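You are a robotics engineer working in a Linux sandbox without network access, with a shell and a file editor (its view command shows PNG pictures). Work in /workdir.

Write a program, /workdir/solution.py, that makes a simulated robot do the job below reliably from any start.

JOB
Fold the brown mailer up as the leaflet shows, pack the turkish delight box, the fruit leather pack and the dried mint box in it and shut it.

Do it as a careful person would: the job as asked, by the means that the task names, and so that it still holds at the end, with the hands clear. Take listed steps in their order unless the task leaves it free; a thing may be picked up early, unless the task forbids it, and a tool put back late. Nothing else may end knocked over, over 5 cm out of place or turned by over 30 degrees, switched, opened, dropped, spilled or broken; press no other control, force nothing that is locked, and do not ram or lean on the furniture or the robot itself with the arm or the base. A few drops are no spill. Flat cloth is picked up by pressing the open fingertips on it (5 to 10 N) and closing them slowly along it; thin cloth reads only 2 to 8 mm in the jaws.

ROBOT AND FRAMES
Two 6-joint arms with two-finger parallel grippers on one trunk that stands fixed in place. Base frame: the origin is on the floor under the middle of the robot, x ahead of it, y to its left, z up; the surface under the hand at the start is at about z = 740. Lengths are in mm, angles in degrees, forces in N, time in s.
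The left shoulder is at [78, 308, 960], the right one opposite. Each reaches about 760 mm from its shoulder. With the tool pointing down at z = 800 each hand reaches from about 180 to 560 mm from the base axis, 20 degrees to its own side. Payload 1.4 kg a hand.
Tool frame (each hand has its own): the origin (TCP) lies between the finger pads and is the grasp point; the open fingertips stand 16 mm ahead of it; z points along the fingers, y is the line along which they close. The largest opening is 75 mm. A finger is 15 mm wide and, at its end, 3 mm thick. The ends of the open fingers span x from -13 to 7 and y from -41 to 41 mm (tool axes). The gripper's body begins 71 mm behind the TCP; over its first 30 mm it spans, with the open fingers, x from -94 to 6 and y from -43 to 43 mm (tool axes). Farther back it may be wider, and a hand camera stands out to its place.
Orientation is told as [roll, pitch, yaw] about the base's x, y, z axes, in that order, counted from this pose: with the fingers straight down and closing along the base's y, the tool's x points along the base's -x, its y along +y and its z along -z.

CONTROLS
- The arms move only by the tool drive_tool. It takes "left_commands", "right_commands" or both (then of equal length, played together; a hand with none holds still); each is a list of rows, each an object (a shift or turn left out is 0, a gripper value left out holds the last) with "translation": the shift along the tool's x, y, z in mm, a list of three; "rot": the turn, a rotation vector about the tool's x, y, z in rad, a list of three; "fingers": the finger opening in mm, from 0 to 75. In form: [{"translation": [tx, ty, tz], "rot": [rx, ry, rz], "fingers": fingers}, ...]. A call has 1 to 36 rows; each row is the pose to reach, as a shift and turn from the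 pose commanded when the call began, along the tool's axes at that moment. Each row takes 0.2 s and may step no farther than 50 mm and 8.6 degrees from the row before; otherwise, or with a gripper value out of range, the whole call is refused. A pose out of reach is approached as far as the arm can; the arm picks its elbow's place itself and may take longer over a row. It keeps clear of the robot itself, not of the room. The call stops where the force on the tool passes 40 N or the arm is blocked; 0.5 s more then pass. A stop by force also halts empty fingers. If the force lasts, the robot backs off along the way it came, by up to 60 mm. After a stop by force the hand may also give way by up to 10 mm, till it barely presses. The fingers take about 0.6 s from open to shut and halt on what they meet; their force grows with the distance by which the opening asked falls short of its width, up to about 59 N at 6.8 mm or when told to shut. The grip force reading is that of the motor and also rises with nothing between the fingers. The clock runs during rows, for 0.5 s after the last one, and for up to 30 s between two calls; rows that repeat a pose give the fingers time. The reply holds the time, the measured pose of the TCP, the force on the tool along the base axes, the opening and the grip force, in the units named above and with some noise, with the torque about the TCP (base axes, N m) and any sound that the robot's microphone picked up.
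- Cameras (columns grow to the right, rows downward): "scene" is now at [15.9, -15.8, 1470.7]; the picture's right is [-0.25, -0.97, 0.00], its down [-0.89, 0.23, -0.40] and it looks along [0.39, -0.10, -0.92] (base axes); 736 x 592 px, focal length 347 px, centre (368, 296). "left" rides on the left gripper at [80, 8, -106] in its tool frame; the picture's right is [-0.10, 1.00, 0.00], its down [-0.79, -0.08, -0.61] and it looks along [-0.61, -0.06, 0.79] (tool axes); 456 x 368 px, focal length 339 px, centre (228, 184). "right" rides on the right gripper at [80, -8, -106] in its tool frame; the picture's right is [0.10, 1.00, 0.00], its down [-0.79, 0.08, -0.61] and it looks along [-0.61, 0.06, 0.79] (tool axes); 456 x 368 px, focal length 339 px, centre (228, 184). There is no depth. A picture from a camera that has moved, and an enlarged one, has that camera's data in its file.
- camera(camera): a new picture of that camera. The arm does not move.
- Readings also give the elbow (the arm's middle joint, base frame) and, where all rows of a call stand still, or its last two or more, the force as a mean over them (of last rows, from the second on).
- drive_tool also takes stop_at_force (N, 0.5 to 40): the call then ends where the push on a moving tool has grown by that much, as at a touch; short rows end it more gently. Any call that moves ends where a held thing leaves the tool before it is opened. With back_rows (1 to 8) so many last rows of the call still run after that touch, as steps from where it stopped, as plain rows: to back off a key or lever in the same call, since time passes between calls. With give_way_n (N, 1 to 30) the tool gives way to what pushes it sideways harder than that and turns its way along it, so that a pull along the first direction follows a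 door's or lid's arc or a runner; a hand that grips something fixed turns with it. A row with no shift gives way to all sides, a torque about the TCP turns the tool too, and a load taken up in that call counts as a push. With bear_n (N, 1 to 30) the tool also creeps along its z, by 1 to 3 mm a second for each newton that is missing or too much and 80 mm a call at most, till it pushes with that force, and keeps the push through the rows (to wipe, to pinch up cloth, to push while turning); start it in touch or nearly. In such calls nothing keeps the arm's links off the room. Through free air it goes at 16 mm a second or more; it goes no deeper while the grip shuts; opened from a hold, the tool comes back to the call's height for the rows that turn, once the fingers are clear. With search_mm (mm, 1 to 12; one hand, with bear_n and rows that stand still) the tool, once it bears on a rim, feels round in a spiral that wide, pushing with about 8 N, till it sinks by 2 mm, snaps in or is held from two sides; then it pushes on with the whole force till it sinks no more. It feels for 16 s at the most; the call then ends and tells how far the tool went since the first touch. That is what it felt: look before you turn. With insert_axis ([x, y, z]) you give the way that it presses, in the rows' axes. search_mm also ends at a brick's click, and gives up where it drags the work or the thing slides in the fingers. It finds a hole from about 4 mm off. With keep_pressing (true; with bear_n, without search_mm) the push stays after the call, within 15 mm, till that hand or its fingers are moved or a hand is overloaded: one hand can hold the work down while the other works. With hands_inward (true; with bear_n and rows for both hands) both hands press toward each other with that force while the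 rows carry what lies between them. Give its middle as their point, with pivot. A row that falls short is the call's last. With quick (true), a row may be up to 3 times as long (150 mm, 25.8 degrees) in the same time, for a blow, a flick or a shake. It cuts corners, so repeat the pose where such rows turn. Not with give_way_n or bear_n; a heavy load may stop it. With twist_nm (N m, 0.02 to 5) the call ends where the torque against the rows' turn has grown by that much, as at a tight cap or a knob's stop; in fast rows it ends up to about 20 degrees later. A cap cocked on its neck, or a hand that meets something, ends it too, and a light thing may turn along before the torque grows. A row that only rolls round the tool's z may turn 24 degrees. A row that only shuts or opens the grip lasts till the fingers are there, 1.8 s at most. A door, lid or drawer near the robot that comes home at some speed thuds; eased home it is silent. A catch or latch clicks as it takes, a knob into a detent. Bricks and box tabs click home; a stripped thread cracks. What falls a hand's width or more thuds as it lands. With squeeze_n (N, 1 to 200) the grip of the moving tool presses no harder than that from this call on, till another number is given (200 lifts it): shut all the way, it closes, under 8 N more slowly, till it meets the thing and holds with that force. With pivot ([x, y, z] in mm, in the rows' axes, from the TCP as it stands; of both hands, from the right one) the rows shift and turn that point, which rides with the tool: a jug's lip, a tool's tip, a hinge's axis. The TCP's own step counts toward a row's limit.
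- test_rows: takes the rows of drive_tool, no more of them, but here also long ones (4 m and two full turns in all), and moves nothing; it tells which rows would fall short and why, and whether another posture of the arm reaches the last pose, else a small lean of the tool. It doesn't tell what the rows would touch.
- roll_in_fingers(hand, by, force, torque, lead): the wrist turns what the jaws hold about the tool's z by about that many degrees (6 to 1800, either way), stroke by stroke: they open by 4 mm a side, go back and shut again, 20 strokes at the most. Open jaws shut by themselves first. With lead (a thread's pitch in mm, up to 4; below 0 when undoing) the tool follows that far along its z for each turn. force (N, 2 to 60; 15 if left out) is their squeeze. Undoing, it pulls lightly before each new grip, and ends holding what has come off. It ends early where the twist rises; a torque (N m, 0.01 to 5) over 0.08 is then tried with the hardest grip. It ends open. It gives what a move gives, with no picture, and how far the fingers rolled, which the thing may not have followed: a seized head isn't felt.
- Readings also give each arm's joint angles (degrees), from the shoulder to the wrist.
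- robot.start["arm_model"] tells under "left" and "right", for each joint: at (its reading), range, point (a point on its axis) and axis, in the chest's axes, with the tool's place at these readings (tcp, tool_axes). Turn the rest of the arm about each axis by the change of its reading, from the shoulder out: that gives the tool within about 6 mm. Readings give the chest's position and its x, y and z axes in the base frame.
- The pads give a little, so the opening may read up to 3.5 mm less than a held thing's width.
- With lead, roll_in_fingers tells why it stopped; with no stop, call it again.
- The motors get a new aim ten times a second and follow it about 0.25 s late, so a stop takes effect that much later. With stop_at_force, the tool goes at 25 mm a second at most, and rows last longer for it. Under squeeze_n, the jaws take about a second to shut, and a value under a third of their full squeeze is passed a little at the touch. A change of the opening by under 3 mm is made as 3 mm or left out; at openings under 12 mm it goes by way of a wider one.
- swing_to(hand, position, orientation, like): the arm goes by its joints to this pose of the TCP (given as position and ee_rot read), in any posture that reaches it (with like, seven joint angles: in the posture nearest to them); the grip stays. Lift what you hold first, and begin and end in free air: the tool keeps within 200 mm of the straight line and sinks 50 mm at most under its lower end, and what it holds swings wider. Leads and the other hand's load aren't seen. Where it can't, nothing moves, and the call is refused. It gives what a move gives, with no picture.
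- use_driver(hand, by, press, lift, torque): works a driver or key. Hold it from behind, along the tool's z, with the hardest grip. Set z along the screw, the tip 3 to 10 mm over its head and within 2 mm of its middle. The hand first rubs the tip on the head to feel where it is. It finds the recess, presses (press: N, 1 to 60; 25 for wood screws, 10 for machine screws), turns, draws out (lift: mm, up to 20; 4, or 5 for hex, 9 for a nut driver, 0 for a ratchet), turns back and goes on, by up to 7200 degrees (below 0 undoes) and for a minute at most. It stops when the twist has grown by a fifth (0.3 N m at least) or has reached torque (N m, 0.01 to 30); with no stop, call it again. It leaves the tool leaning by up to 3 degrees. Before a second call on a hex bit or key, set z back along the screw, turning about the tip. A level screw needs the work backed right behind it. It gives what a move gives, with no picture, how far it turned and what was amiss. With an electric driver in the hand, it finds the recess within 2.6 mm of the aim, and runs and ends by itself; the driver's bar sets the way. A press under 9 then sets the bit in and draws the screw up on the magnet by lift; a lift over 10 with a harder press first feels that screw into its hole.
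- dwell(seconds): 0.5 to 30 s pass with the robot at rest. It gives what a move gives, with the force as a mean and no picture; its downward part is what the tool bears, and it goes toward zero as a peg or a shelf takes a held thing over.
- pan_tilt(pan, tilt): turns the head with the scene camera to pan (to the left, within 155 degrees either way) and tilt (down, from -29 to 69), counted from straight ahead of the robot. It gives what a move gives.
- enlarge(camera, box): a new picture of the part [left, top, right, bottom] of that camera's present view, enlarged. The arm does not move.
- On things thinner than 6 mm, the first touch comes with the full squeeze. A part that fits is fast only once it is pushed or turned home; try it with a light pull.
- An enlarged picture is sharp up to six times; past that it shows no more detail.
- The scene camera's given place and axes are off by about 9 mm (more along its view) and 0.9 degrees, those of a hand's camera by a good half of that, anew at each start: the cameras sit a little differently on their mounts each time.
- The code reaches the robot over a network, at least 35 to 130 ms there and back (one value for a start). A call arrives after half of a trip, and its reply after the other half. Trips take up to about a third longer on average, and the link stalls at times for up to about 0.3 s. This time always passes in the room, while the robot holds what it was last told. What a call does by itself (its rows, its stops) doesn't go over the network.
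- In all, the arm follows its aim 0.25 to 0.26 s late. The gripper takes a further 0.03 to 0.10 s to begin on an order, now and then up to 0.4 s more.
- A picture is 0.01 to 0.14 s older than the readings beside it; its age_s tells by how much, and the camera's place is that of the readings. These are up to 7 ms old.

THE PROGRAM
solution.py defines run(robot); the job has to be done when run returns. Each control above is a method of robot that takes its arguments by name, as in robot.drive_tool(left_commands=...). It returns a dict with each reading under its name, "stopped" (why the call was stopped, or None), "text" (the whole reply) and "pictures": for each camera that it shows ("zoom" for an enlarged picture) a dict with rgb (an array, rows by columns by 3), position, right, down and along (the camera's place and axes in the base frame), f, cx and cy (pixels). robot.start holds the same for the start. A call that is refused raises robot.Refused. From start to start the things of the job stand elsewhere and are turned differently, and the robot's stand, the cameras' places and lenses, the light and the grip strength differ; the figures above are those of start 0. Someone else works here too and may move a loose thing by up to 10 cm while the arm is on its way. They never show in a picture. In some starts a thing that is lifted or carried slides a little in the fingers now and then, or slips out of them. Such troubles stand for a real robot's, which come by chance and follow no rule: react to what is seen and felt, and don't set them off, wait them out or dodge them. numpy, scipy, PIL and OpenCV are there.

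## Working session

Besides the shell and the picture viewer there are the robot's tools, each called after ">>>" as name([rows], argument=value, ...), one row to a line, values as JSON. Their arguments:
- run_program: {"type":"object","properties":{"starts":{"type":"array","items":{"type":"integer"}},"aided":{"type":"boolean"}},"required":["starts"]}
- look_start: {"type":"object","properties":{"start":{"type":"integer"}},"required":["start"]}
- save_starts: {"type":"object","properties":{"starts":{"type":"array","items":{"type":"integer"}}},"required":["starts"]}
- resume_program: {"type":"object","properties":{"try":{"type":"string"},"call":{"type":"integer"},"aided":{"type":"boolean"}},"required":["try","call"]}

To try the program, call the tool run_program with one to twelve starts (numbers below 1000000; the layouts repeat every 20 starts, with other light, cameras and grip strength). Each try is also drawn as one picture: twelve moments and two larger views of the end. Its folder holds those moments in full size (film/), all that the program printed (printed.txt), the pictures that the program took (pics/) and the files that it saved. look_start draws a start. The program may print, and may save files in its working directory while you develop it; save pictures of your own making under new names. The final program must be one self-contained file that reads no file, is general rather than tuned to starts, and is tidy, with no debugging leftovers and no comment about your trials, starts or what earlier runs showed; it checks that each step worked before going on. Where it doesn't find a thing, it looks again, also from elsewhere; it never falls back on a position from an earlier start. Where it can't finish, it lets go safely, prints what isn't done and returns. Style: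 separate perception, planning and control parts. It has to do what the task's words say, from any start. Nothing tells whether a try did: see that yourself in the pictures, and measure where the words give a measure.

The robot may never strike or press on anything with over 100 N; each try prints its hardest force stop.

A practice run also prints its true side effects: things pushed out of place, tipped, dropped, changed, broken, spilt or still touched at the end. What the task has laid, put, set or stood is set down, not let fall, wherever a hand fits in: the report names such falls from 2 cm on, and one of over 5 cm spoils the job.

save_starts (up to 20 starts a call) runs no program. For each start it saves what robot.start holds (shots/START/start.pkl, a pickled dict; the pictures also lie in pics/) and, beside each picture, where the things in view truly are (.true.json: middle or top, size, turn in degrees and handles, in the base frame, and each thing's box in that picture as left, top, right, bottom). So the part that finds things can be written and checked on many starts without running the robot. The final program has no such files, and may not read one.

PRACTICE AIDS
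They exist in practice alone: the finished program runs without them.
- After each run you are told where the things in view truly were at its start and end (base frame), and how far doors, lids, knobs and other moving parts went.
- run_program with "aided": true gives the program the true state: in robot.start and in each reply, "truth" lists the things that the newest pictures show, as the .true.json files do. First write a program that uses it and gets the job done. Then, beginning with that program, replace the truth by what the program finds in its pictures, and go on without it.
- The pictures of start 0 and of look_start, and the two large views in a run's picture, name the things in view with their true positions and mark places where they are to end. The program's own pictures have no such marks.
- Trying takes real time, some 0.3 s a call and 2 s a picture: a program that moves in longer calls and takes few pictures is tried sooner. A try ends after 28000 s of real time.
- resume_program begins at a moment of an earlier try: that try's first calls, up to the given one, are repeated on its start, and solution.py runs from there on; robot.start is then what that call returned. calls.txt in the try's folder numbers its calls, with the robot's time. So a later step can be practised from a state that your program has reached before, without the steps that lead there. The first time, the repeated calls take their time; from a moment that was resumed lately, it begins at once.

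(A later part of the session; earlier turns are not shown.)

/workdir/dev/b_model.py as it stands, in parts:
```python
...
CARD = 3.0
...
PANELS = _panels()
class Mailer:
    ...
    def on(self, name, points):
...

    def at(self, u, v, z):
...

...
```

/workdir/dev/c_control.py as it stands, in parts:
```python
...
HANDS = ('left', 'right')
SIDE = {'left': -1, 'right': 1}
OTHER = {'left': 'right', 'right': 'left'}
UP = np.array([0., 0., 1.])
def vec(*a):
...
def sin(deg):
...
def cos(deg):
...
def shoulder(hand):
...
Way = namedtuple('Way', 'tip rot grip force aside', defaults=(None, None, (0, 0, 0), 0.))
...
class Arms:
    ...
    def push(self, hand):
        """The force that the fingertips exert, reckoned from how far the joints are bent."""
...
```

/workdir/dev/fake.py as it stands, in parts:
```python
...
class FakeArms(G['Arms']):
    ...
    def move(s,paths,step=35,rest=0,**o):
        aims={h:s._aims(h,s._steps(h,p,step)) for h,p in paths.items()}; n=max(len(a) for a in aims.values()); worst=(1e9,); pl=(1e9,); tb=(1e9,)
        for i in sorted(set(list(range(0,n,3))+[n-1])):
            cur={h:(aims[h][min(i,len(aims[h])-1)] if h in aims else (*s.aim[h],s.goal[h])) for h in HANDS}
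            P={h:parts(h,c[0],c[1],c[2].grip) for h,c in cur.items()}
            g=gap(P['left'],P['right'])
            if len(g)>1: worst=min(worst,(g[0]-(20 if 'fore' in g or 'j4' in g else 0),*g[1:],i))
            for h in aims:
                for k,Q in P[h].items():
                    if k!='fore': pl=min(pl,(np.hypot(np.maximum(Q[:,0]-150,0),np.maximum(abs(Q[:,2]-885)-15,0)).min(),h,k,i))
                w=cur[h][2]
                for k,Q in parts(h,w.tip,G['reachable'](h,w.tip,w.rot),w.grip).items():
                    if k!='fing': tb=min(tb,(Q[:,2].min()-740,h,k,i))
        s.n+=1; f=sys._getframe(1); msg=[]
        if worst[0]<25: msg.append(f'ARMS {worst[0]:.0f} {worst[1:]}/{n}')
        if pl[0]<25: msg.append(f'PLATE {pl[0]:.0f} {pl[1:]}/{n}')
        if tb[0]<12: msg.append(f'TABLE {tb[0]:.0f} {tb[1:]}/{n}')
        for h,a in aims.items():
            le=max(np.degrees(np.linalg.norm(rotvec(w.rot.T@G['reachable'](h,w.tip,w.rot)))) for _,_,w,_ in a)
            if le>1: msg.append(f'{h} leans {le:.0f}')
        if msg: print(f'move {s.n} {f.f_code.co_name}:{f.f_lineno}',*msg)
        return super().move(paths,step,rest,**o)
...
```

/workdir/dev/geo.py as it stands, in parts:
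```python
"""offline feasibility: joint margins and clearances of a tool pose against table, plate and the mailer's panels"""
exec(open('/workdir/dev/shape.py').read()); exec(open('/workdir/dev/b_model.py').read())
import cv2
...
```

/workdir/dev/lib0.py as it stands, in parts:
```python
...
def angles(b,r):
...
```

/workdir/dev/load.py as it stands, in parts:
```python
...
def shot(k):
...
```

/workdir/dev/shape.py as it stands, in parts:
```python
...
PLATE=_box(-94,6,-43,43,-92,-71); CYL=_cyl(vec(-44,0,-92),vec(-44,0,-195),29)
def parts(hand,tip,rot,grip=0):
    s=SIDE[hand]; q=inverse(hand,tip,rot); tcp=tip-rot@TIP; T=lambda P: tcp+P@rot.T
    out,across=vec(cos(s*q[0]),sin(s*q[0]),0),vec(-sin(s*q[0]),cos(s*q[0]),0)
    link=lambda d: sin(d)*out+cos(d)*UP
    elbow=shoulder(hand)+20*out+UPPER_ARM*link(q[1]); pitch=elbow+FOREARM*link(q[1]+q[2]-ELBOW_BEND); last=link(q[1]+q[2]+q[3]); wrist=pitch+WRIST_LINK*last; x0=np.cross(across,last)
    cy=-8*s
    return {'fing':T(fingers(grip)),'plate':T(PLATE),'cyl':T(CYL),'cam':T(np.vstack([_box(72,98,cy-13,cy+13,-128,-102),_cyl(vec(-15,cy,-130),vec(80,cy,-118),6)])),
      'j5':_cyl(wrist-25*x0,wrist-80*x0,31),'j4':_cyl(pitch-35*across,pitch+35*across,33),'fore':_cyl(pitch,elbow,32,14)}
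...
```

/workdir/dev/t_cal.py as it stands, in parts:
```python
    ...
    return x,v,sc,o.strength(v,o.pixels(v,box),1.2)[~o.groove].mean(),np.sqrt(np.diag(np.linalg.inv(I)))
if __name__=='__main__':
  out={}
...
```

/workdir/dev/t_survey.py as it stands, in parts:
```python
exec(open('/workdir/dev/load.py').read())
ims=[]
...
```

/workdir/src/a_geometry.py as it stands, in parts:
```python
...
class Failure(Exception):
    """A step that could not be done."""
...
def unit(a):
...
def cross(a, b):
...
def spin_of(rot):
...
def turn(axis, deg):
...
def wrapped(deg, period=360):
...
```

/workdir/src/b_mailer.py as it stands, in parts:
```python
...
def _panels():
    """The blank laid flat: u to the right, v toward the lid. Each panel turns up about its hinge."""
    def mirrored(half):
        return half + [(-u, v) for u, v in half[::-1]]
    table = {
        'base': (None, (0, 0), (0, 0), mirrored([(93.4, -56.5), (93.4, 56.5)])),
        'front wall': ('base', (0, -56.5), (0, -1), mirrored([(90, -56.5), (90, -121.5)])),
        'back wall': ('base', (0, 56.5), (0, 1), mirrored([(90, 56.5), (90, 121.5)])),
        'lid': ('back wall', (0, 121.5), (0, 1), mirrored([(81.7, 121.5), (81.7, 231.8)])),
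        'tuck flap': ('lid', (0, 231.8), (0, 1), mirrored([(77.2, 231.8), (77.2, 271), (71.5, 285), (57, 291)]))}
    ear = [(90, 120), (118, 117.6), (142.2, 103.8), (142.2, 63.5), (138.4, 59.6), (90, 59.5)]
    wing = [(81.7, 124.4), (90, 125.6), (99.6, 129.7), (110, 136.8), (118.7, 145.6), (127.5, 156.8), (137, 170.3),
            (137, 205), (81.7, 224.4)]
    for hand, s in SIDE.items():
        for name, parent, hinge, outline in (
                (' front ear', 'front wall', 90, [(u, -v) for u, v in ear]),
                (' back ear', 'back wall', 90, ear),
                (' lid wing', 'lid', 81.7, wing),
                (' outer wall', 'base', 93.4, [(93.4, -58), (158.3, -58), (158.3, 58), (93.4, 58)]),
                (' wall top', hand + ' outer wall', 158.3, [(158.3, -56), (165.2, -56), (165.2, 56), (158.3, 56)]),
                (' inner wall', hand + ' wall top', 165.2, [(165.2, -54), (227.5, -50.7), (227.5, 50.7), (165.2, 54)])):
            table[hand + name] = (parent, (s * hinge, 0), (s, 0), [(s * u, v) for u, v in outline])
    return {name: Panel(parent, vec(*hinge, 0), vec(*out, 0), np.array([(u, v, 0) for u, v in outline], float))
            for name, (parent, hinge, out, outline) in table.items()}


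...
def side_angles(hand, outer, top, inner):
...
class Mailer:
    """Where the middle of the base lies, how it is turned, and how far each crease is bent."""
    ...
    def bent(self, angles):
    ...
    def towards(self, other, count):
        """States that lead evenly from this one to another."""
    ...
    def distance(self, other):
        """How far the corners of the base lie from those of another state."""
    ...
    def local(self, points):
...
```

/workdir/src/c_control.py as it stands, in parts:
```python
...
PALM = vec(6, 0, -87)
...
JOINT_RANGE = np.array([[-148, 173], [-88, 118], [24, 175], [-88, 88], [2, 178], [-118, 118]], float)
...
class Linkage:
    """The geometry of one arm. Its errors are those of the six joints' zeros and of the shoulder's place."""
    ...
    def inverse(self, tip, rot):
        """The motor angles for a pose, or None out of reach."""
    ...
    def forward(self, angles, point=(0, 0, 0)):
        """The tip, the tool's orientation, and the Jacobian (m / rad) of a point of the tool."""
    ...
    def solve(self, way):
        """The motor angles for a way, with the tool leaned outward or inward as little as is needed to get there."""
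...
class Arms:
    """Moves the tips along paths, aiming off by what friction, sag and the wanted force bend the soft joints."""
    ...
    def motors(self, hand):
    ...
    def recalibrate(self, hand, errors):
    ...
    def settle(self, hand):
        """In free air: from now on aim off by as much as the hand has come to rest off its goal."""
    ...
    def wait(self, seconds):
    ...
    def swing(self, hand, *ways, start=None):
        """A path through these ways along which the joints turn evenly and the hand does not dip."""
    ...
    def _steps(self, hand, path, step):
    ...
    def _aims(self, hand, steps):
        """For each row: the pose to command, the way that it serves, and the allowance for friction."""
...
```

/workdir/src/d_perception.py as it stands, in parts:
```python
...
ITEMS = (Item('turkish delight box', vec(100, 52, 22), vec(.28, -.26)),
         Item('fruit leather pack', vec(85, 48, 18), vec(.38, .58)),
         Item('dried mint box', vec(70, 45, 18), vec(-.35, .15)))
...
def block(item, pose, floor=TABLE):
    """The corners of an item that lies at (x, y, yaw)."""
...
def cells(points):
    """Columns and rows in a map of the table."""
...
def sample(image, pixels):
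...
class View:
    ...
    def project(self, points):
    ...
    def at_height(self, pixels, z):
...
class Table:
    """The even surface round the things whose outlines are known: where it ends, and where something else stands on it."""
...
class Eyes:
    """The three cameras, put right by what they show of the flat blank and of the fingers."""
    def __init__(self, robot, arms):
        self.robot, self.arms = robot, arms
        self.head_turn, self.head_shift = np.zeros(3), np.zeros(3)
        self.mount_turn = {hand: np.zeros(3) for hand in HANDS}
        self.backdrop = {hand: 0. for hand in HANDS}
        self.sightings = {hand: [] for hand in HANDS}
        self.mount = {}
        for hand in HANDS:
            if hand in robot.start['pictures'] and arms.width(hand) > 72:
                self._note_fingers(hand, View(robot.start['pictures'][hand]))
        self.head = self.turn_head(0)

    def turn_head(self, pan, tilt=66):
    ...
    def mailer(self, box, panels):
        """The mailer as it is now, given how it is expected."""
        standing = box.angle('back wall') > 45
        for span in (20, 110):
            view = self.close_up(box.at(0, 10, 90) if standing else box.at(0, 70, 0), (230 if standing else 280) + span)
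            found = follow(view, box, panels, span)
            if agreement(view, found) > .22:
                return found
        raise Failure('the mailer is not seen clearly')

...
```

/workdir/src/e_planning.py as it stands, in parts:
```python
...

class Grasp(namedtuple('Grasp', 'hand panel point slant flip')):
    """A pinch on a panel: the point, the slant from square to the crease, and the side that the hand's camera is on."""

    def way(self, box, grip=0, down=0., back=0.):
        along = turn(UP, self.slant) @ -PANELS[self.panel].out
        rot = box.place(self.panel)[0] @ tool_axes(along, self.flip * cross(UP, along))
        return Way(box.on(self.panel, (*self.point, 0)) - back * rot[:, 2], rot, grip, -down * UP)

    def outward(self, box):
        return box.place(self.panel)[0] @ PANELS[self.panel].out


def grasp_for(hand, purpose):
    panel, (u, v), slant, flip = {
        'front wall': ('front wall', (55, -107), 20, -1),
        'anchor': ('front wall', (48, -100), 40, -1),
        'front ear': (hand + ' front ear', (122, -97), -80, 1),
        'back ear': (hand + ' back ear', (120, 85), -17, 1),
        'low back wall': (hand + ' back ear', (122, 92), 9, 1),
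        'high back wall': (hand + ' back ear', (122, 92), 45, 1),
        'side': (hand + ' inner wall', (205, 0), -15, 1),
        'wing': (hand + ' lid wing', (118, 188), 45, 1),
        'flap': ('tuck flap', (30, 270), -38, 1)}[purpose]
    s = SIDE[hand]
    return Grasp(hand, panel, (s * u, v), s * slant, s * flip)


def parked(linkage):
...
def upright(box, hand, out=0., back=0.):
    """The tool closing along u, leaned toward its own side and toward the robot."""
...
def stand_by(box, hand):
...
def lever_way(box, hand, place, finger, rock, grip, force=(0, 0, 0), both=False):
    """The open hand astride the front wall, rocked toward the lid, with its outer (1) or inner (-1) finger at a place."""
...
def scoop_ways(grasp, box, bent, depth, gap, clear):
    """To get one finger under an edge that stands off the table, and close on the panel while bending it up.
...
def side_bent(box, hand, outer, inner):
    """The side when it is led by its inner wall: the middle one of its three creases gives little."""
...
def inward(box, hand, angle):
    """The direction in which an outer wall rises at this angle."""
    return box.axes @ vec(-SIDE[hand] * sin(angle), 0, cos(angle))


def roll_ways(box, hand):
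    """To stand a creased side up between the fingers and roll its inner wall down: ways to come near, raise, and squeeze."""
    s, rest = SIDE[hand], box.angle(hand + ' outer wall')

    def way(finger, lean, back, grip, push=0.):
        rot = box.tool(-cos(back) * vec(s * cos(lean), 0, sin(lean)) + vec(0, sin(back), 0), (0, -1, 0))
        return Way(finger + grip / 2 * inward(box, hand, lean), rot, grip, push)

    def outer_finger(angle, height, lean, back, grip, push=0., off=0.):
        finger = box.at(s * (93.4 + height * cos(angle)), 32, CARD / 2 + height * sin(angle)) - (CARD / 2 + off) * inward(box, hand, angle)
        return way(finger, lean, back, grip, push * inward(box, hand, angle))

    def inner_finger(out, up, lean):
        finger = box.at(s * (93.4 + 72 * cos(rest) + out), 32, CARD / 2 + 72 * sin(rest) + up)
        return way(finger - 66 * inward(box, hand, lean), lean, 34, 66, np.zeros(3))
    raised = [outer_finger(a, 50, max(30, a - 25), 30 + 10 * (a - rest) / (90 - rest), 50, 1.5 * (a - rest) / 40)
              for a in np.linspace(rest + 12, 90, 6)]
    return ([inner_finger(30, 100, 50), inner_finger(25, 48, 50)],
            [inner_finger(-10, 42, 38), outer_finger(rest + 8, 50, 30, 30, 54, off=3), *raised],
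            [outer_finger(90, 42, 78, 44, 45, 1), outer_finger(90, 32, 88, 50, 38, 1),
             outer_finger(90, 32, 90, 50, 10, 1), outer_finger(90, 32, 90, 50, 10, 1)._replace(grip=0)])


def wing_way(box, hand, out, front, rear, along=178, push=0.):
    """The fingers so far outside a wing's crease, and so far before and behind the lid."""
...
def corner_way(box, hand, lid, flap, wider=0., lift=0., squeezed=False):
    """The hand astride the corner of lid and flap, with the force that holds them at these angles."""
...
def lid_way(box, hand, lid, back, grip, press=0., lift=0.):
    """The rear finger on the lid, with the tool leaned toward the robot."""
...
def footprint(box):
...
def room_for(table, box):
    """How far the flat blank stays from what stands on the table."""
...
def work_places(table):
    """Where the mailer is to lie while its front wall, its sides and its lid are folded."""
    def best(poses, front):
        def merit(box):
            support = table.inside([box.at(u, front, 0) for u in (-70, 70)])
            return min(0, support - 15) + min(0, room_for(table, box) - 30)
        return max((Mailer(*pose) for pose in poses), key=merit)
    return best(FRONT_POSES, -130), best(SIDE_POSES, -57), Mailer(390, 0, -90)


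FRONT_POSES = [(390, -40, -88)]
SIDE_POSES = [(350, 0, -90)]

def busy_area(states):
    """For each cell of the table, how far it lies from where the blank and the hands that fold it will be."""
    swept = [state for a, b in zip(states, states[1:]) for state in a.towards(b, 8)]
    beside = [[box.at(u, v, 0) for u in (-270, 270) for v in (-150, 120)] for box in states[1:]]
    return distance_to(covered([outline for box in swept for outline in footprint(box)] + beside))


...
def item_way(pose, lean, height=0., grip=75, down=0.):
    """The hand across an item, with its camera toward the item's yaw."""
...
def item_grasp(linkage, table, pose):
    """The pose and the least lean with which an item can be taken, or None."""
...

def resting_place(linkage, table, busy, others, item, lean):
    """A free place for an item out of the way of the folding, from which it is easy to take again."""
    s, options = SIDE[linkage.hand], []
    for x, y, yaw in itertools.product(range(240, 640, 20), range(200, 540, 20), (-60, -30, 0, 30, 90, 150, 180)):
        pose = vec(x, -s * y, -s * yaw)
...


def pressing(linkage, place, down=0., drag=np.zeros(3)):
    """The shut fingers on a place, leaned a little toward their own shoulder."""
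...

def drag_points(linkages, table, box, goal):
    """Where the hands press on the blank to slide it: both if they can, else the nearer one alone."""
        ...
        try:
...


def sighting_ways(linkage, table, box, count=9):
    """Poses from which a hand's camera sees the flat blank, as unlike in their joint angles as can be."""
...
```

```bash
cd /workdir; python3 - <<'E'
p='src/d_perception.py'; s=open(p).read()
s=s.replace("        self.mount = {}\n","        self.head, self.mount = None, {}\n").replace("        self.head = self.turn_head(0)\n","")
open(p,'w').write(s)
p='src/e_planning.py'; s=open(p).read()
s=s.replace("outer_finger(90, 32, 90, 50, 10, 1), outer_finger(90, 32, 90, 50, 10, 1)._replace(grip=0)","outer_finger(90, 32, 90, 50, 10), outer_finger(90, 32, 90, 50, 10)._replace(grip=0)")
s=s.replace("    def way(finger, lean, back, grip, push=0.):","    def way(finger, lean, back, grip, push=(0, 0, 0)):").replace("lean, 34, 66, np.zeros(3))","lean, 34, 66)")
s=s.replace('''def resting_place(''','''def finger_room(item, pose, others):
    """The free gap beside an item where the fingers come down."""
    side = vec(-sin(pose[2]), cos(pose[2]), 0)
    spots = vec(*pose[:2], 0) + np.array([d * side + a * cross(side, UP) for d in (-item.size[1] / 2, item.size[1] / 2) for a in (-22, 0, 22)])
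    return min([100.] + [-inside(other[:4], spots).max() for other in others])


def resting_place(''')
s=s.replace('''def drag_points(''','''def drag_route(table, box, goal):
    """The states through which the blank slides to its goal, straight or round a corner, keeping off what stands there."""
    routes = [box.towards(goal, 8)] + [box.towards(via, 6) + via.towards(goal, 4) for via in (
        goal.put((x, *goal.pose[1:])) for x in (min(box.pose[0], goal.pose[0]), goal.pose[0] - 50))]
    return max(routes, key=lambda route: min(25, *[room_for(table, state) for state in route[1:]]))


def drag_points(''')
s=s.replace('''def busy_area(states):
    """For each cell of the table, how far it lies from where the blank and the hands that fold it will be."""
    swept = [state for a, b in zip(states, states[1:]) for state in a.towards(b, 8)]
    beside = [[box.at(u, v, 0) for u in (-270, 270) for v in (-150, 120)] for box in states[1:]]
''','''def busy_area(table, blank, places):
    """For each cell of the table, how far it lies from where the blank and the hands that fold it will be."""
    swept = drag_route(table, blank, places.front) + places.front.towards(places.sides, 6)
    beside = [[box.at(u, v, 0) for u in (-270, 270) for v in (-150, 120)] for box in (places.sides, places.lid)]
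''')
s=s.replace("    return best(FRONT_POSES, -130), best(SIDE_POSES, -57), Mailer(390, 0, -90)","    return Places(best(FRONT_POSES, -130), best(SIDE_POSES, -57), Mailer(390, 0, -90))")
s=s.replace("\n\n\nclass Grasp(","\nPlaces = namedtuple('Places', 'front sides lid')\n\n\nclass Grasp(")
open(p,'w').write(s)
E
cat > src/f_job.py <<'E'


# =================================================================== the job

class Job:
    """The steps of the job. Each can start from whatever a failed try of it has left."""

    def __init__(self, robot):
        self.arms = Arms(robot)
        self.eyes = Eyes(robot, self.arms)
        self.box = self.table = self.places = self.anchor = None
        self.items, self.packed = {}, []

    def steps(self):
        return [('find the things', self.survey),
                ('put the things aside', self.clear_table),
                ('slide the blank within reach', self.slide_blank),
                ('match the hands to the camera', self.calibrate),
                ('fold the front wall', self.fold_front_wall),
                ('fold the left front ear', self.fold_front_ear, 'left'),
                ('fold the left back ear', self.fold_back_ear, 'left'),
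                ('fold the right front ear', self.fold_front_ear, 'right'),
                ('fold the right back ear', self.fold_back_ear, 'right'),
                ('crease the right side', self.crease_side, 'right'),
                ('raise the back wall and lock the right side', self.lock_side, 'right'),
                ('crease the left side', self.crease_side, 'left'),
                ('lock the left side', self.lock_side, 'left'),
                *[('pack the ' + item.name, self.pack, item) for item in ITEMS],
                ('fold the left wing', self.fold_wing, 'left'),
                ('fold the right wing', self.fold_wing, 'right'),
                ('fold the tuck flap', self.fold_flap, 'right'),
                ('shut the lid', self.shut_lid, 'right')]

    def attempt(self, name, step, *arguments):
        """Try a step up to four times; tell whether it got done."""
        for again in range(4):
            try:
                if again:
                    self.take_stock()
                step(*arguments)
                return True
            except Failure as failure:
                print('Could not %s: %s.' % (name, failure))
                self.clear_hands()
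        return False

    # ------------------------------------------------------------ basic moves

    def look(self, *panels, span=24):
        self.box = self.eyes.mailer(self.box, {name: span for name in panels})
        return self.box

    def take_stock(self):
        """After a failure: see anew how all that is bent stands."""
        if self.box is not None and any(self.box.angles.values()):
            self.look(*[name for name in self.box.angles if 'top' not in name], span=48)

    def expect(self, name, low, high=180):
        if not low <= self.box.angle(name) <= high:
            raise Failure('the %s stands at %.0f degrees' % (name, self.box.angle(name)))

    def travel(self, hand, *ways, **options):
        """Through free air."""
        self.arms.move({hand: self.arms.swing(hand, *ways)}, rest=1, **options)
        self.arms.settle(hand)

    def approach(self, hand, ways):
        """Go through ways(mailer) to just short of the mailer, and follow it if it has been moved meanwhile."""
        for _ in range(3):
            before = self.box
            self.travel(hand, *ways(before), squeeze_n=200)
            if self.anchor or self.look().distance(before) < 8:
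                return
            self.withdraw(hand)
        raise Failure('the mailer does not keep its place')

    def withdraw(self, *hands):
        """Up and out to the side of the mailer, in front of its lid."""
        paths = {}
        for hand in hands:
            goal = self.arms.goal[hand]
            u, v, z = self.box.local(goal.tip)
            above = self.box.way((u, v, max(z, 125)), goal.rot)
            aside = self.box.way((SIDE[hand] * max(SIDE[hand] * u, 150), min(v, -20), max(z, 135)), goal.rot)
            paths[hand] = [above, aside] + self.arms.swing(hand, stand_by(self.box, hand), start=aside)
        self.arms.move(paths)

    def park(self, *hands):
        self.arms.move({hand: self.arms.swing(hand, parked(self.arms.linkage[hand])) for hand in hands})

    def release(self, hand, gap=26, off=None):
        tip, rot = self.arms.pose(hand)
        away = tip + (-55 * rot[:, 2] if off is None else off)
        self.arms.move({hand: [Way(tip, rot, 0), Way(tip, rot, gap), Way(tip, rot, gap), Way(away, rot, gap)]}, step=15, squeeze_n=200)

    def clear_hands(self):
        """Let go of whatever is held, where it is, and take both hands up and away."""
        self.anchor = None
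        for hand in HANDS:
            for _ in range(3):
                try:
                    tip, rot = self.arms.pose(hand)
                    gap = min(75, self.arms.width(hand) + 22)
                    if tip[2] < TABLE + 260:
                        self.arms.move({hand: [Way(tip, rot, gap)]}, rest=2)
                        self.arms.move({hand: [Way(tip - 30 * rot[:, 2] + 30 * UP, rot, gap)]}, step=15)
                        self.withdraw(hand)
                    self.park(hand)
                    break
                except Failure as failure:
                    print('The %s hand is held up: %s.' % (hand, failure))

    def check_pinch(self, hand):
        if not .8 < self.arms.width(hand) < 5:
            raise Failure('the %s hand has missed the card' % hand)

    def pinch(self, grasp, bend=None, down=3, gap=34, from_edge=False):
        """Take a standing panel between the fingers, along the tool or square to the panel's edge."""
        def ways(box):
            way = grasp.way(box.bent(bend or {}), gap)
            out = grasp.outward(box) if from_edge else -way.rot[:, 2]
            return [way._replace(tip=way.tip + distance * out) for distance in (75, 45)]
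        self.approach(grasp.hand, ways)
        self.box = self.box.bent(bend or {})
        self.arms.move({grasp.hand: [grasp.way(self.box, gap), grasp.way(self.box), grasp.way(self.box, down=down)]}, step=15, rest=1)
        self.check_pinch(grasp.hand)

    def carry(self, grasp, bend, down, pose=None, count=6):
        """Bend a held panel about its crease, pressing that on the table."""
        goal = self.box.bent(bend).put(self.box.pose if pose is None else pose)
        self.arms.move({grasp.hand: [grasp.way(state, down=down) for state in self.box.towards(goal, count)]}, step=20)
        self.box = goal

    def steady(self, down=8, against=np.zeros(3)):
        """The way of the hand that holds the mailer, while it bears a push."""
        return self.arms.goal[self.anchor]._replace(force=-down * UP - against)

    def hold(self, hand, place):
        """Hold the mailer down by its front wall, at about this place."""
        grasp = grasp_for(hand, 'anchor')
        if self.anchor != hand:
            self.unhold()
            self.pinch(grasp, down=8, from_edge=True)
            self.anchor = hand
            self.look()
        for _ in range(3):
            if self.box.distance(place) < 25:
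                break
            goal = self.box.put(place.pose)
            self.arms.move({hand: [grasp.way(state.put(state.pose, 8), down=-1) for state in self.box.towards(goal, 5)]
                            + [grasp.way(goal, down=8)]}, step=15, rest=1)
            self.check_pinch(hand)
            self.box = goal
            self.look()

    def unhold(self):
        hand, self.anchor = self.anchor, None
        if hand:
            self.release(hand, off=60 * UP)
            self.withdraw(hand)
            self.look('front wall', span=9)

    def scoop_in_air(self, grasp, bend, height):
        """With the mailer lifted by its front wall, pinch a panel that lay flat; then set the mailer down again."""
        hand, rest, lifted = grasp.hand, self.steady(), self.box.put(self.box.pose, height)
        near, enter, close, grasp = scoop_ways(grasp, lifted, lifted.bent(bend), 22, 64, 14)
        self.arms.move({self.anchor: [rest._replace(tip=rest.tip + 58 * UP, force=UP)]}, step=20)
        try:
            self.travel(hand, *near, squeeze_n=200)
            self.arms.move({hand: enter}, step=7)
            self.arms.move({hand: close}, step=8, rest=2)
            self.check_pinch(hand)
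            self.box = self.box.bent(bend)
            self.arms.move({self.anchor: [rest], hand: [grasp.way(self.box, down=3)]}, step=20)
        except Failure:
            self.release(hand)
            self.arms.move({self.anchor: [rest]}, step=15)
            raise
        return grasp

    # ------------------------------------------------------------ the things

    def others(self, item):
        return [block(other, self.items[other.name]) for other in ITEMS if other.name in self.items and other is not item]

    def take(self, item):
        """Grip an item that lies on the table. Gives the hand, the item's pose and the tool's lean."""
        for again in range(6):
            if again:
                self.park(*HANDS)
                self.items[item.name] = self.eyes.item(item)
            hand = 'left' if self.items[item.name][1] > -100 else 'right'
            for _ in range(4):
                plan = item_grasp(self.arms.linkage[hand], self.table, self.items[item.name])
                if plan is None:
                    self.pull_nearer(hand, item)
                    break
                pose, lean = plan
                self.travel(hand, item_way(pose, lean, 60))
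                seen = find_item(self.eyes.from_hand(hand), item)
                if seen is None:
                    break
                seen[2] = pose[2] + wrapped(seen[2] - pose[2], 180)
                self.items[item.name] = seen
                if np.abs(seen - pose).max() < 12:
                    if self.grip(hand, item, seen, lean):
                        return hand, seen, lean
                    break
        raise Failure('the %s cannot be taken' % item.name)

    def grip(self, hand, item, pose, lean):
        width = item.size[1]
        gap = np.clip(width + 2 * (finger_room(item, pose, self.others(item)) - 9), width + 12, 75)
        self.arms.move({hand: [item_way(pose, lean, 40, gap), item_way(pose, lean, 1, gap), item_way(pose, lean, 1, gap, 4)]}, step=12, rest=1)
        height = self.arms.pose(hand)[0][2] - TABLE + 4
        self.arms.move({hand: [item_way(pose, lean, height, gap), item_way(pose, lean, height, 0)]}, rest=5, squeeze_n=12)
        if -6 < self.arms.width(hand) - width < 4:
            return True
        self.arms.move({hand: [item_way(pose, lean, height, 75), item_way(pose, lean, 80, 75)]}, step=20)
        return False

    def pull_nearer(self, hand, item):
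        """Draw an item that is out of the jaws' reach toward the shoulder, with a fingertip on it."""
        linkage, top = self.arms.linkage[hand], vec(*self.items[item.name][:2], TABLE + item.size[2])
        pull = unit((vec(380, -150 * SIDE[hand], 0) - top) * (1, 1, 0))
        self.travel(hand, pressing(linkage, top + 50 * UP))
        self.arms.move({hand: [pressing(linkage, top), pressing(linkage, top, 4)]}, step=10, rest=1)
        self.arms.move({hand: [pressing(linkage, top + d * pull, 4, 1.5 * pull) for d in (40, 80, 120)]
                        + [pressing(linkage, top + 120 * pull + 70 * UP)]}, step=15)

    def set_down(self, hand, item, way):
        """Lower a held item until it bears on what is below it, and let go."""
        self.arms.move({hand: [way._replace(tip=way.tip + 15 * UP)]}, step=15)
        if self.arms.width(hand) < item.size[1] - 10:
            raise Failure('the %s has slipped out of the fingers' % item.name)
        self.arms.move({hand: [way, way._replace(force=-3 * UP)]}, step=6, rest=1)
        gap = self.arms.width(hand) + 9
        way = way._replace(tip=vec(*way.tip[:2], self.arms.pose(hand)[0][2]), grip=gap)
        self.arms.move({hand: [way]}, rest=2)
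        self.arms.move({hand: [way._replace(tip=way.tip - 40 * way.rot[:, 2])]}, step=15)

    def survey(self):
        self.park(*HANDS)
        self.box = self.eyes.level_head(self.eyes.blank())
        self.items = {item.name: self.eyes.item(item) for item in ITEMS}
        view = self.eyes.head
        self.table = Table(view, footprint(self.box) + [view.at_height(view.project(corners), TABLE) for corners in self.others(None)])
        self.places = work_places(self.table)

    def clear_table(self):
        """Move the items that lie where the blank will be folded."""
        busy, moved = busy_area(self.table, self.box, self.places), []
        for _ in range(2 * len(ITEMS) + 1):
            self.items = {item.name: self.eyes.item(item) for item in ITEMS}
            in_the_way = [item for item in ITEMS if sample(busy, cells(block(item, self.items[item.name]))).min() < (0 if item.name in moved else 15) + 1]
            if not in_the_way:
                return
            item = min(in_the_way, key=lambda i: self.items[i.name][0] - 10 * min(25, finger_room(i, self.items[i.name], self.others(i))))
            hand, pose, lean = self.take(item)
            place = resting_place(self.arms.linkage[hand], self.table, busy, self.others(item), item, lean)
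            self.arms.move({hand: [item_way(pose, lean, 55, 0)]}, step=20)
            self.travel(hand, item_way(place, lean, 55, 0))
            self.set_down(hand, item, item_way(place, lean, 4, 0))
            self.arms.move({hand: [item_way(place, lean, 90, None)]})
            self.park(hand)
            moved.append(item.name)
        raise Failure('some things are still in the way')

    def pack(self, item):
        if self.box.distance(self.places.lid) > 45:
            self.hold('right', self.places.lid)
        self.unhold()
        hand, pose, lean = self.take(item)
        self.arms.move({hand: [item_way(pose, lean, 55, 0)]}, step=20)
        floor = CARD + sum(other.size[2] for other in self.packed)

        def way(box, u, v, z, grip=0):
            rot = item_way((0, 0, box.yaw + 90 - 90 * SIDE[hand]), lean).rot
            return box.way((u * SIDE[hand], v, z), turn(box.axes[:, 0], 12) @ rot, grip)
        self.travel(hand, way(self.box, 240, -20, 100))
        box = self.look()
        self.travel(hand, way(box, 130, -20, 100), way(box, 0, -12, 100))
        self.set_down(hand, item, way(box, 0, 6, floor + 9))
        self.packed.append(item)
        del self.items[item.name]
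        self.arms.move({hand: [way(box, 0, -15, 115, None), way(box, 240, -20, 120, 75)]}, step=25)

    # ------------------------------------------------------------ the blank

    def slide_blank(self):
        goal, linkage = self.places.front, self.arms.linkage
        for _ in range(6):
            self.box = self.eyes.blank()
            if self.box.distance(goal) < 25:
                return
            spots, route = drag_points(linkage, self.table, self.box, goal), drag_route(self.table, self.box, goal)
            if len(spots) == 1:
                route = [self.box.put((*state.pose[:2], self.box.yaw)) for state in route[:len(route) // 2 + 1]]

            def ways(box, height, down=0.):
                return {hand: pressing(linkage[hand], box.at(*spot) + height * UP, down) for hand, spot in spots.items()}
            self.arms.move({hand: self.arms.swing(hand, way) for hand, way in ways(self.box, 50).items()})
            if self.box.distance(self.look()) < 20:
                self.arms.move({hand: [way, way._replace(force=-8 * UP)] for hand, way in ways(self.box, 0).items()}, step=12, rest=1)
                self.arms.move({hand: [pressing(linkage[hand], b.at(*spot), 8, 3 * unit(b.at(*spot) - a.at(*spot)))
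                                       for a, b in zip([self.box] + route, route)] for hand, spot in spots.items()}, step=12, rest=2)
                self.arms.move({hand: [way, way._replace(tip=way.tip + 70 * UP)] for hand, way in ways(route[-1], 0).items()}, step=15)
            self.park(*spots)
        raise Failure('the blank does not follow the fingers')

    def calibrate(self):
        """Learn the arms' errors from how their cameras see the flat blank."""
        self.slide_blank()
        self.box = self.eyes.level_head(self.box)
        for hand in HANDS:
            self.eyes.sightings[hand].clear()
            for way in sighting_ways(self.arms.linkage[hand], self.table, self.box):
                self.travel(hand, way)
                self.arms.recalibrate(hand, self.eyes.sight_blank(hand, self.box))
            self.park(hand)
            if len(self.eyes.sightings[hand]) < 5:
                raise Failure('the %s camera does not see the blank well' % hand)
        if self.box.distance(self.look()) > 3:
            raise Failure('the blank was moved meanwhile')

    def lever_front_wall(self, hand):
        """Lift the front wall's edge off the table: one finger pins the base, the other presses on the edge, and the hand rocks."""
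        u, inward_ = SIDE[hand] * 25, vec(0, 1, 0)
        self.approach(hand, lambda box: [lever_way(box, hand, (u, -128, z), 1, -8, 75) for z in (70, 25)])
        box = self.box

        def outer_finger():
            tip, rot = self.arms.pose(hand)
            return min((box.local(tip + d * self.arms.width(hand) / 2 * rot[:, 1]) for d in (-1, 1)), key=lambda p: p[1])
        self.arms.move({hand: [lever_way(box, hand, (u, -128, 2), 1, -8, 75, force) for force in (0 * UP, -2 * UP)]}, step=6)
        self.arms.move({hand: [lever_way(box, hand, (u, -115.5, outer_finger()[2]), 1, -8, 75, 3 * inward_ - 2 * UP)]}, step=6)
        edge = outer_finger()
        pivot = edge + 75 * inward_ + CARD * UP
        self.arms.move({hand: [lever_way(box, hand, edge, 1, -2, 75, -4 * UP), lever_way(box, hand, pivot, -1, -2, 75, -28 * UP, True)]}, step=12)
        self.arms.move({hand: [lever_way(box, hand, pivot, -1, -2, 55, -28 * UP, True)]}, rest=4, squeeze_n=14)
        self.arms.move({hand: [lever_way(box, hand, pivot, -1, rock, 55, -28 * UP) for rock in range(-2, 31, 4)]}, step=10)
        self.arms.wait(3)
        self.arms.move({hand: [lever_way(box, hand, pivot + z * UP, -1, rock, 75) for z, rock in ((0, 30), (40, 30), (100, 0))]}, step=20, squeeze_n=200)
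        self.box = box.bent({'front wall': 14})
        self.withdraw(hand)

    def fold_front_wall(self):
        hand = 'right'
        if self.box.angle('front wall') < 10:
            if self.box.distance(self.places.front) > 45:
                self.slide_blank()
            self.lever_front_wall(hand)
            self.look('front wall', span=15)
            self.expect('front wall', 10)
        grasp = grasp_for(hand, 'front wall')

        def ways(box):
            return scoop_ways(grasp, box, box.bent({'front wall': max(62, box.angle('front wall'))}), 14, 46, 8)
        self.approach(hand, lambda box: ways(box)[0])
        _, enter, close, grasp = ways(self.box)
        self.arms.move({hand: enter}, step=7)
        self.arms.move({hand: close}, step=8, rest=2)
        self.check_pinch(hand)
        self.box = self.box.bent({'front wall': max(62, self.box.angle('front wall'))})
        self.carry(grasp, {'front wall': 90}, 6, count=3)
        self.carry(grasp, {'front wall': 128}, 12, self.places.front.pose - (10, 0, 0))
        self.arms.move({hand: [self.arms.goal[hand]]}, rest=3, squeeze_n=12)
        rot = self.arms.goal[hand].rot

        def pivoting(*stages):
            self.arms.move({hand: [grasp.way(self.box.bent({'front wall': a}), down=down)._replace(rot=rot) for a, down in stages]}, step=8)
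        pivoting((138, 16), (148, 18), (158, 20), (168, 22), (175, 25))
        self.arms.wait(6)
        pivoting((145, 12), (128, 8))
        self.carry(grasp, {'front wall': 92}, 2, count=4)
        self.release(hand, 30)
        self.withdraw(hand)
        self.box = self.box.bent({'front wall': 86, 'left front ear': -10, 'right front ear': -10})
        self.look('front wall', 'left front ear', 'right front ear')
        self.expect('front wall', 78, 100)

    def fold_front_ear(self, hand):
        grasp = grasp_for(hand, 'front ear')
        self.hold(OTHER[hand], self.places.sides)
        self.pinch(grasp, {grasp.panel: max(8, self.box.angle(grasp.panel))})
        self.carry(grasp, {grasp.panel: 143}, 1, count=10)
        self.arms.wait(6)
        self.carry(grasp, {grasp.panel: 85}, 1, count=4)
        self.release(hand)
        self.withdraw(hand)
        self.look(grasp.panel)
        self.expect(grasp.panel, 68, 102)

    def fold_back_ear(self, hand):
        grasp = grasp_for(hand, 'back ear')
        self.hold(OTHER[hand], self.places.sides)
        grasp = self.scoop_in_air(grasp, {grasp.panel: max(55, self.box.angle(grasp.panel))}, 34)
        self.carry(grasp, {grasp.panel: 122}, 4)
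        self.arms.wait(6)
        self.carry(grasp, {grasp.panel: 72}, 2, count=4)
        self.release(hand)
        self.withdraw(hand)
        self.look(grasp.panel)
        self.expect(grasp.panel, 58, 102)

    def crease_side(self, hand):
        """Bend the outer and the inner wall so that they stay half up."""
        grasp, outer, inner = grasp_for(hand, 'side'), hand + ' outer wall', hand + ' inner wall'
        self.hold(OTHER[hand], self.places.sides)
        if self.box.angle(outer) + self.box.angle(inner) < 30:
            grasp = self.scoop_in_air(grasp, side_bent(self.box, hand, 5, 44).angles, 50)
        else:
            self.pinch(grasp, down=0, from_edge=True)

        def lead(*stages):
            stages = np.concatenate([np.linspace(a, b, 7)[1:] for a, b in zip(stages, stages[1:])])
            self.arms.move({hand: [grasp.way(side_bent(self.box, hand, a, b))._replace(force=push * inward(self.box, hand, a)) for a, b, push in stages],
                            self.anchor: [self.steady(8, push * inward(self.box, hand, a)) for a, _, push in stages]}, step=20)
        lead((self.box.angle(outer), self.box.angle(inner), .8), (90, 8, 2.4))
        self.arms.wait(5)
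        lead((90, 8, 2.4), (45, 72, 0))
        self.arms.wait(3)
        lead((45, 72, 0), (48, 42, 0))
        self.release(hand)
        self.withdraw(hand)
        self.box = side_bent(self.box, hand, 40, 48)
        self.look(outer, inner)
        self.expect(outer, 25)
        self.expect(inner, 32)

    def raise_back_wall(self, hand):
        """Stand the back wall up by its ear, and keep hold of that. The other hand pins the base meanwhile."""
        other, ear = OTHER[hand], hand + ' back ear'
        self.unhold()

        def pin(box, height, down=0.):
            rot = upright(box, other, 12, 12)
            return Way(box.at(25 * SIDE[other], 0, CARD) - height * rot[:, 2], rot, 0, -down * UP)
        self.approach(other, lambda box: [pin(box, 130), pin(box, 20)])
        self.arms.move({other: [pin(self.box, 0), pin(self.box, 0, 6)]}, step=10)
        self.anchor = other
        if self.box.angle('back wall') < 22:
            grasp, rest = grasp_for(hand, 'low back wall'), self.box.angle(ear)
            self.pinch(grasp)
            self.carry(grasp, {ear: 90}, 3, count=1)
            self.carry(grasp, {'back wall': 68}, 4)
            self.arms.wait(5)
            self.carry(grasp, {'back wall': 35, ear: rest}, 2, count=4)
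            self.release(hand, 30)
        grasp = grasp_for(hand, 'high back wall')
        self.pinch(grasp, {ear: max(80, self.box.angle(ear))})
        self.arms.move({other: [pin(self.box, 0), pin(self.box, 130)]})
        self.withdraw(other)
        self.anchor = hand
        self.carry(grasp, {ear: 90}, 3, count=1)
        self.carry(grasp, {'back wall': 86}, 6)
        self.look('lid', span=12)

    def lock_side(self, hand):
        """Roll a creased side over the ears and press its tabs into the base."""
        other, outer = OTHER[hand], hand + ' outer wall'
        first = self.box.angle(other + ' wall top') < 70
        if first:
            self.raise_back_wall(other)
        else:
            self.hold(other, self.places.sides)
        near, rise, squeeze = roll_ways(self.box, hand)
        self.travel(hand, *near, squeeze_n=200)
        self.arms.move({hand: rise}, step=12)
        self.arms.move({hand: squeeze}, step=8, rest=8)
        self.box = self.box.bent({**side_angles(hand, 90, 90, 90), hand + ' front ear': 90, hand + ' back ear': 90})
        if not 6 < self.arms.width(hand) < 13:
            raise Failure('the %s side has not rolled over' % hand)
        tip, rot = self.arms.pose(hand)
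        self.arms.move({hand: [Way(tip, rot, 13), Way(tip - 7 * UP, rot, 13, -8 * UP, PALM)]}, step=5, rest=2)
        clicks = self.arms.sounds.count('click')
        for press, grip in ((14, 13), (14, 0), (23, 0), (28, 0), (32, 0)):
            self.arms.move({hand: [Way(self.arms.pose(hand)[0], rot, grip, -press * UP, PALM)]}, step=10, rest=5, squeeze_n=3)
            clicks += self.arms.sounds.count('click')
            if clicks >= 2 and press > 14:
                break
        self.release(hand, 24, 75 * UP)
        self.withdraw(hand)
        if first:
            self.anchor = None
            self.release(other, 24, 70 * UP)
            self.withdraw(other)
        self.box = self.box.bent({'front wall': 89, 'back wall': 88 if first else 90, other + ' back ear': 75 if first else 90})
        self.look(outer, 'lid')
        if clicks < 2:
            raise Failure('the tabs of the %s side have not clicked home' % hand)
        self.expect(outer, 80)
        self.box = self.box.bent({outer: 90})

    # ------------------------------------------------------------ the lid

    def fold_wing(self, hand):
        """Bend a wing by its tip, then squeeze it flat on the lid, so that it stays a little past square."""
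        grasp = grasp_for(hand, 'wing')
        wing = grasp.panel
        self.hold(OTHER[hand], self.places.lid)
        self.arms.move({self.anchor: [self.steady(12)]})
        self.look('lid', wing)
        if self.box.angle(wing) < 55:
            self.pinch(grasp, down=0, gap=50)
            self.carry(grasp, {wing: 15, 'lid': 4}, 2, count=1)
            self.carry(grasp, {wing: 120}, 2, count=7)
            self.arms.wait(4)
            self.carry(grasp, {wing: 70, 'lid': 3}, 0, count=2)
            self.release(hand, 30)
            box = self.look('lid', wing, span=12)
            self.arms.move({hand: [grasp.way(box.bent({wing: 35}), 40, back=65)]})
        box = self.box
        self.travel(hand, wing_way(box, hand, 75, 42, 14, 200), wing_way(box, hand, 40, 42, 14), squeeze_n=200)
        sweep = [wing_way(box, hand, out, front, rear, push=push) for out, front, rear, push in ((12, 40, 8, 0), (-10, 38, 4, 2.5), (-28, 28, 2, 3))]
        for way in sweep:
            self.arms.move({hand: [way], self.anchor: [self.steady(12, way.force)]}, step=12)
        self.arms.move({hand: [wing_way(box, hand, -28, 3, -3)], self.anchor: [self.steady(12)]}, step=8, rest=3)
        self.arms.wait(3)
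        self.arms.move({hand: [wing_way(box, hand, *place) for place in ((-26, 20, 4), (-10, 40, 10), (30, 40, 20), (80, 40, 20, 200))]}, step=15)
        self.withdraw(hand)
        self.box = box.bent({wing: 100})
        self.look('lid', wing)
        self.expect(wing, 88)

    def fold_flap(self, hand):
        grasp = grasp_for(hand, 'flap')
        self.hold(OTHER[hand], self.places.lid)
        self.arms.move({self.anchor: [self.steady(12)]})
        box = self.look('lid', 'tuck flap')
        way = grasp.way(box, 50)
        self.travel(hand, way._replace(tip=way.tip + 55 * grasp.outward(box) - 20 * way.rot[:, 2]), squeeze_n=200)
        self.arms.move({hand: [way, grasp.way(box)]}, step=15, rest=2)
        self.check_pinch(hand)
        self.carry(grasp, {'tuck flap': 60, 'lid': -16}, 2, count=4)
        self.carry(grasp, {'tuck flap': 118, 'lid': -30}, 4, count=4)
        self.arms.wait(5)
        self.carry(grasp, {'tuck flap': 70, 'lid': -5}, 2, count=5)
        self.carry(grasp, {'tuck flap': 64, 'lid': 14}, 2, count=2)
        self.arms.wait(3)
        self.carry(grasp, {'lid': 2}, 1, count=1)
        self.release(hand, 30)
        self.withdraw(hand)
        self.look('lid', 'tuck flap')
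        self.expect('tuck flap', 45)

    def shut_lid(self, hand):
        """Bend the flap under between the fingers, lead it down behind the front wall, and press the lid home."""
        self.unhold()
        self.look('lid', 'tuck flap', span=12)
        lid, flap = self.box.angle('lid'), self.box.angle('tuck flap')
        self.approach(hand, lambda box: [corner_way(box, hand, lid, flap, 28, lift)._replace(force=0 * UP) for lift in (70, 35)])
        box = self.box
        self.arms.move({hand: [corner_way(box, hand, lid, flap, 28)]}, step=12)
        self.arms.move({hand: [corner_way(box, hand, *stage) for stage in ((lid + 3, flap + 17, 26), (lid + 6, 92, 24), (lid + 6, 92, 4))]}, step=8)
        self.arms.move({hand: [corner_way(box, hand, *stage, squeezed=True) for stage in ((lid + 10, 104), (22, 116))]}, step=8)
        for angle in (34, 46, 54, 60, 66):
            self.arms.move({hand: [corner_way(box, hand, angle, 116, squeezed=True)]}, step=8)
        self.arms.move({hand: [lid_way(box, hand, 67, 26, 56, 4), lid_way(box, hand, 70, 5, 66, 4)]}, step=8)
        self.arms.move({hand: [lid_way(box, hand, angle, 0, 66, press) for angle, press in ((80, 6), (90, 8), (90, 14))]}, step=6, rest=2)
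        self.arms.wait(4)
        self.arms.move({hand: [lid_way(box, hand, 90, 0, 66, press, lift) for press, lift in ((3, 0), (0, 10), (0, 25), (0, 80))]}, step=6)
        self.box = box.bent({'lid': 90, 'tuck flap': 90})
        self.withdraw(hand)
        self.arms.wait(5)
        self.look('lid')
        self.expect('lid', 84)


def run(robot):
    job = Job(robot)
    steps = job.steps()
    for number, step in enumerate(steps):
        if not job.attempt(*step):
            print('Not done: %s.' % '; '.join(name for name, *_ in steps[number:]))
            return
    job.park(*HANDS)
    print('The mailer is folded, packed and shut.')
E
cat > dev/dry.py <<'E'
"""dry run of the job with an ideal world: reach, arm-arm gap, trunk, table and card clearance"""
exec(open('/workdir/dev/load.py').read())
from scipy.spatial import cKDTree
import warnings; warnings.simplefilter('ignore')
_s=open('/workdir/dev/shape.py').read().split('\n',1)[1]
_s=_s.replace("q=inverse(hand,tip,rot)","q=NOM[hand].inverse(tip,rot)").replace("shoulder(hand)","NOM[hand].shoulder"); NOM={h:Linkage(h) for h in HANDS}; exec(_s)
def _fill(p,d=6):
    o=p.outline; lo,hi=o.min(0),o.max(0); G=np.stack(np.meshgrid(np.arange(lo[0],hi[0],d),np.arange(lo[1],hi[1],d),[0.]),-1).reshape(-1,3); G=list(G[inside(o,G)>0])
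    for a,b in zip(o,np.roll(o,-1,0)): G+=list(np.linspace(a,b,int(np.linalg.norm(b-a)/4)+2))
    return np.array(G)
FILL={n:_fill(p) for n,p in PANELS.items()}
class Rob:
    def __init__(s,st): s.start=dict(st)
    def drive_tool(s,**k): return dict(s.start,stopped=None,text='')
    dwell=drive_tool
class Any(float):
    __lt__=__gt__=__le__=__ge__=lambda s,o: True
class FakeArms(Arms):
    job=None; report=None; fine=3; cards=True
    def joints(s,h): return s.linkage[h].solve(s.goal[h]) if hasattr(s,'goal') else s.motors(h)
    def width(s,h):
        f=sys._getframe(1); n=f.f_code.co_name
        if n in('grip','set_down'): return f.f_locals['item'].size[1]-1
        return 9. if n=='lock_side' else max(2,s.goal[h].grip) if hasattr(s,'goal') else 75
    def move(s,paths,step=35,rest=0,**o):
        aims={h:s._aims(h,s._steps(h,p,step)) for h,p in paths.items()}; n=max(len(a) for a in aims.values()); R={}
        def note(k,v,*w):
            if v<R.get(k,(1e9,))[0]: R[k]=(round(v),*w)
        st=[]; f=sys._getframe(1)
        while f and f.f_code.co_name not in('attempt','dry','<module>'): st.append(f'{f.f_code.co_name}:{f.f_lineno}'); f=f.f_back
        free=st[0].split(':')[0] in('travel','withdraw','park'); box=s.job.box
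        if free and box is not None and s.cards and not any('scoop_in' in x for x in st): card={k:box.on(k,FILL[k]) for k in PANELS}
        else: card={}
        for i in sorted(set(list(range(0,n,s.fine))+[n-1])):
            cur={h:(aims[h][min(i,len(aims[h])-1)] if h in aims else (*s.command[h],s.goal[h])) for h in HANDS}
            P={h:parts(h,c[0],c[1],c[2].grip) for h,c in cur.items()}; g=gap(P['left'],P['right'])
            if len(g)>1: note('ARMS',g[0]-(20 if 'fore' in g or 'j4' in g else 0),*g[1:],f'{i}/{n}')
            for h in aims:
                for k,Q in P[h].items():
                    if k!='fore': note('PLATE',np.hypot(np.maximum(Q[:,0]-150,0),np.maximum(abs(Q[:,2]-885)-15,0)).min(),h,k,f'{i}/{n}')
                w=cur[h][2]; q=s.linkage[h].solve(w); tip,rot,_=s.linkage[h].forward(q); note('LEAN',-np.linalg.norm(spin_of(rot.T@w.rot)),h,f'{i}/{n}')
                m=np.minimum(q-JOINT_RANGE[:,0],JOINT_RANGE[:,1]-q); note('JOINT',m.min(),h,int(m.argmin()+1))
                for k,Q in parts(h,tip,rot,w.grip).items():
                    if k!='fing': note('TABLE',Q[:,2].min()-740,h,k,f'{i}/{n}')
                    if card and k not in('fore','j4'):
                        t=cKDTree(Q)
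                        for c,X in card.items(): note('CARD',min(99,t.query(X,distance_upper_bound=30)[0].min()-1.5),h,k,c,f'{i}/{n}')
        s.report.append((st,R))
        super().move(paths,step,rest,**o); s.sounds='click click'
LIMIT=dict(ARMS=22,PLATE=22,TABLE=12,LEAN=-1.5,CARD=5)
class FakeEyes:
    def __init__(s,job): s.job=job; s.sightings={h:[] for h in HANDS}
    def mailer(s,box,panels): return box
    def blank(s): return s.job.box
    def level_head(s,b): return b
    def sight_blank(s,h,b): s.sightings[h].append(0); return np.zeros(9)
    def item(s,it): return s.job.items[it.name]
    def from_hand(s,h): return s.job
class Open:
    inside=free=lambda s,p: 99.
ST7=shot(7)[0]
def make(pose,places,angles=None,fine=3):
    job=Job.__new__(Job); job.arms=FakeArms(Rob(ST7)); job.arms.job=job; job.arms.report=[]; job.arms.fine=fine; job.eyes=FakeEyes(job); job.anchor=None; job.packed=[]
    job.box=Mailer(*pose,angles); job.table=Open(); job.places=Places(*[Mailer(*p) for p in places]); job.items={it.name:vec(x,400,90) for it,x in zip(ITEMS,(320,410,500))}
    for h in HANDS: job.arms.goal[h]=parked(NOM[h])._replace(force=np.zeros(3),point=np.zeros(3)); job.arms.command[h]=job.arms.goal[h][:2]
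    return job
def find_item(job,it,floor=0): return job.items[it.name].copy()
def show(job):
    for st,R in job.arms.report:
        bad=[f'{k} {" ".join(map(str,v))}' for k,v in R.items() if k in LIMIT and v[0]<LIMIT[k]]
        if bad: print('   ','<'.join(st),'|',' | '.join(bad))
    job.arms.report.clear()
def dry(job,first,last,verbose=True):
    for name,step,*a in job.steps()[first:last+1]:
        if verbose: print(name)
        try: step(*a)
        except Failure as e:
            if not verbose: raise
            print('   FAIL',e)
        if verbose: show(job)
if __name__=='__main__':
    P=eval(sys.argv[1]); dry(make(P[0],P),int(sys.argv[2]),int(sys.argv[3]))
E
time python3 dev/dry.py "[(390,-40,-88),(350,0,-90),(390,0,-90)]" 3 19
```

```text
match the hands to the camera
fold the front wall
    travel:64<approach:71<fold_front_wall:359 | PLATE 0 right fing 18/21
fold the left front ear
    carry:131<fold_front_ear:386 | ARMS 18 plate plate 19/20
fold the left back ear
fold the right front ear
    carry:131<fold_front_ear:386 | ARMS 18 plate plate 19/20
fold the right back ear
crease the right side
raise the back wall and lock the right side
    withdraw:86<lock_side:483 | PLATE 5 right cam 3/18
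    withdraw:86<lock_side:487 | PLATE 20 left cam 3/16
crease the left side
lock the left side
    withdraw:86<lock_side:483 | PLATE 5 left cam 3/18
pack the turkish delight box
pack the fruit leather pack
pack the dried mint box
fold the left wing
fold the right wing
fold the tuck flap
    carry:131<fold_flap:536 | LEAN -4 right 7/8
shut the lid
    travel:64<approach:71<shut_lid:552 | LEAN -4 right 15/16
    shut_lid:554 | LEAN -3 right 0/3
real	0m13.957s
user	0m13.939s
sys	0m0.087s
```

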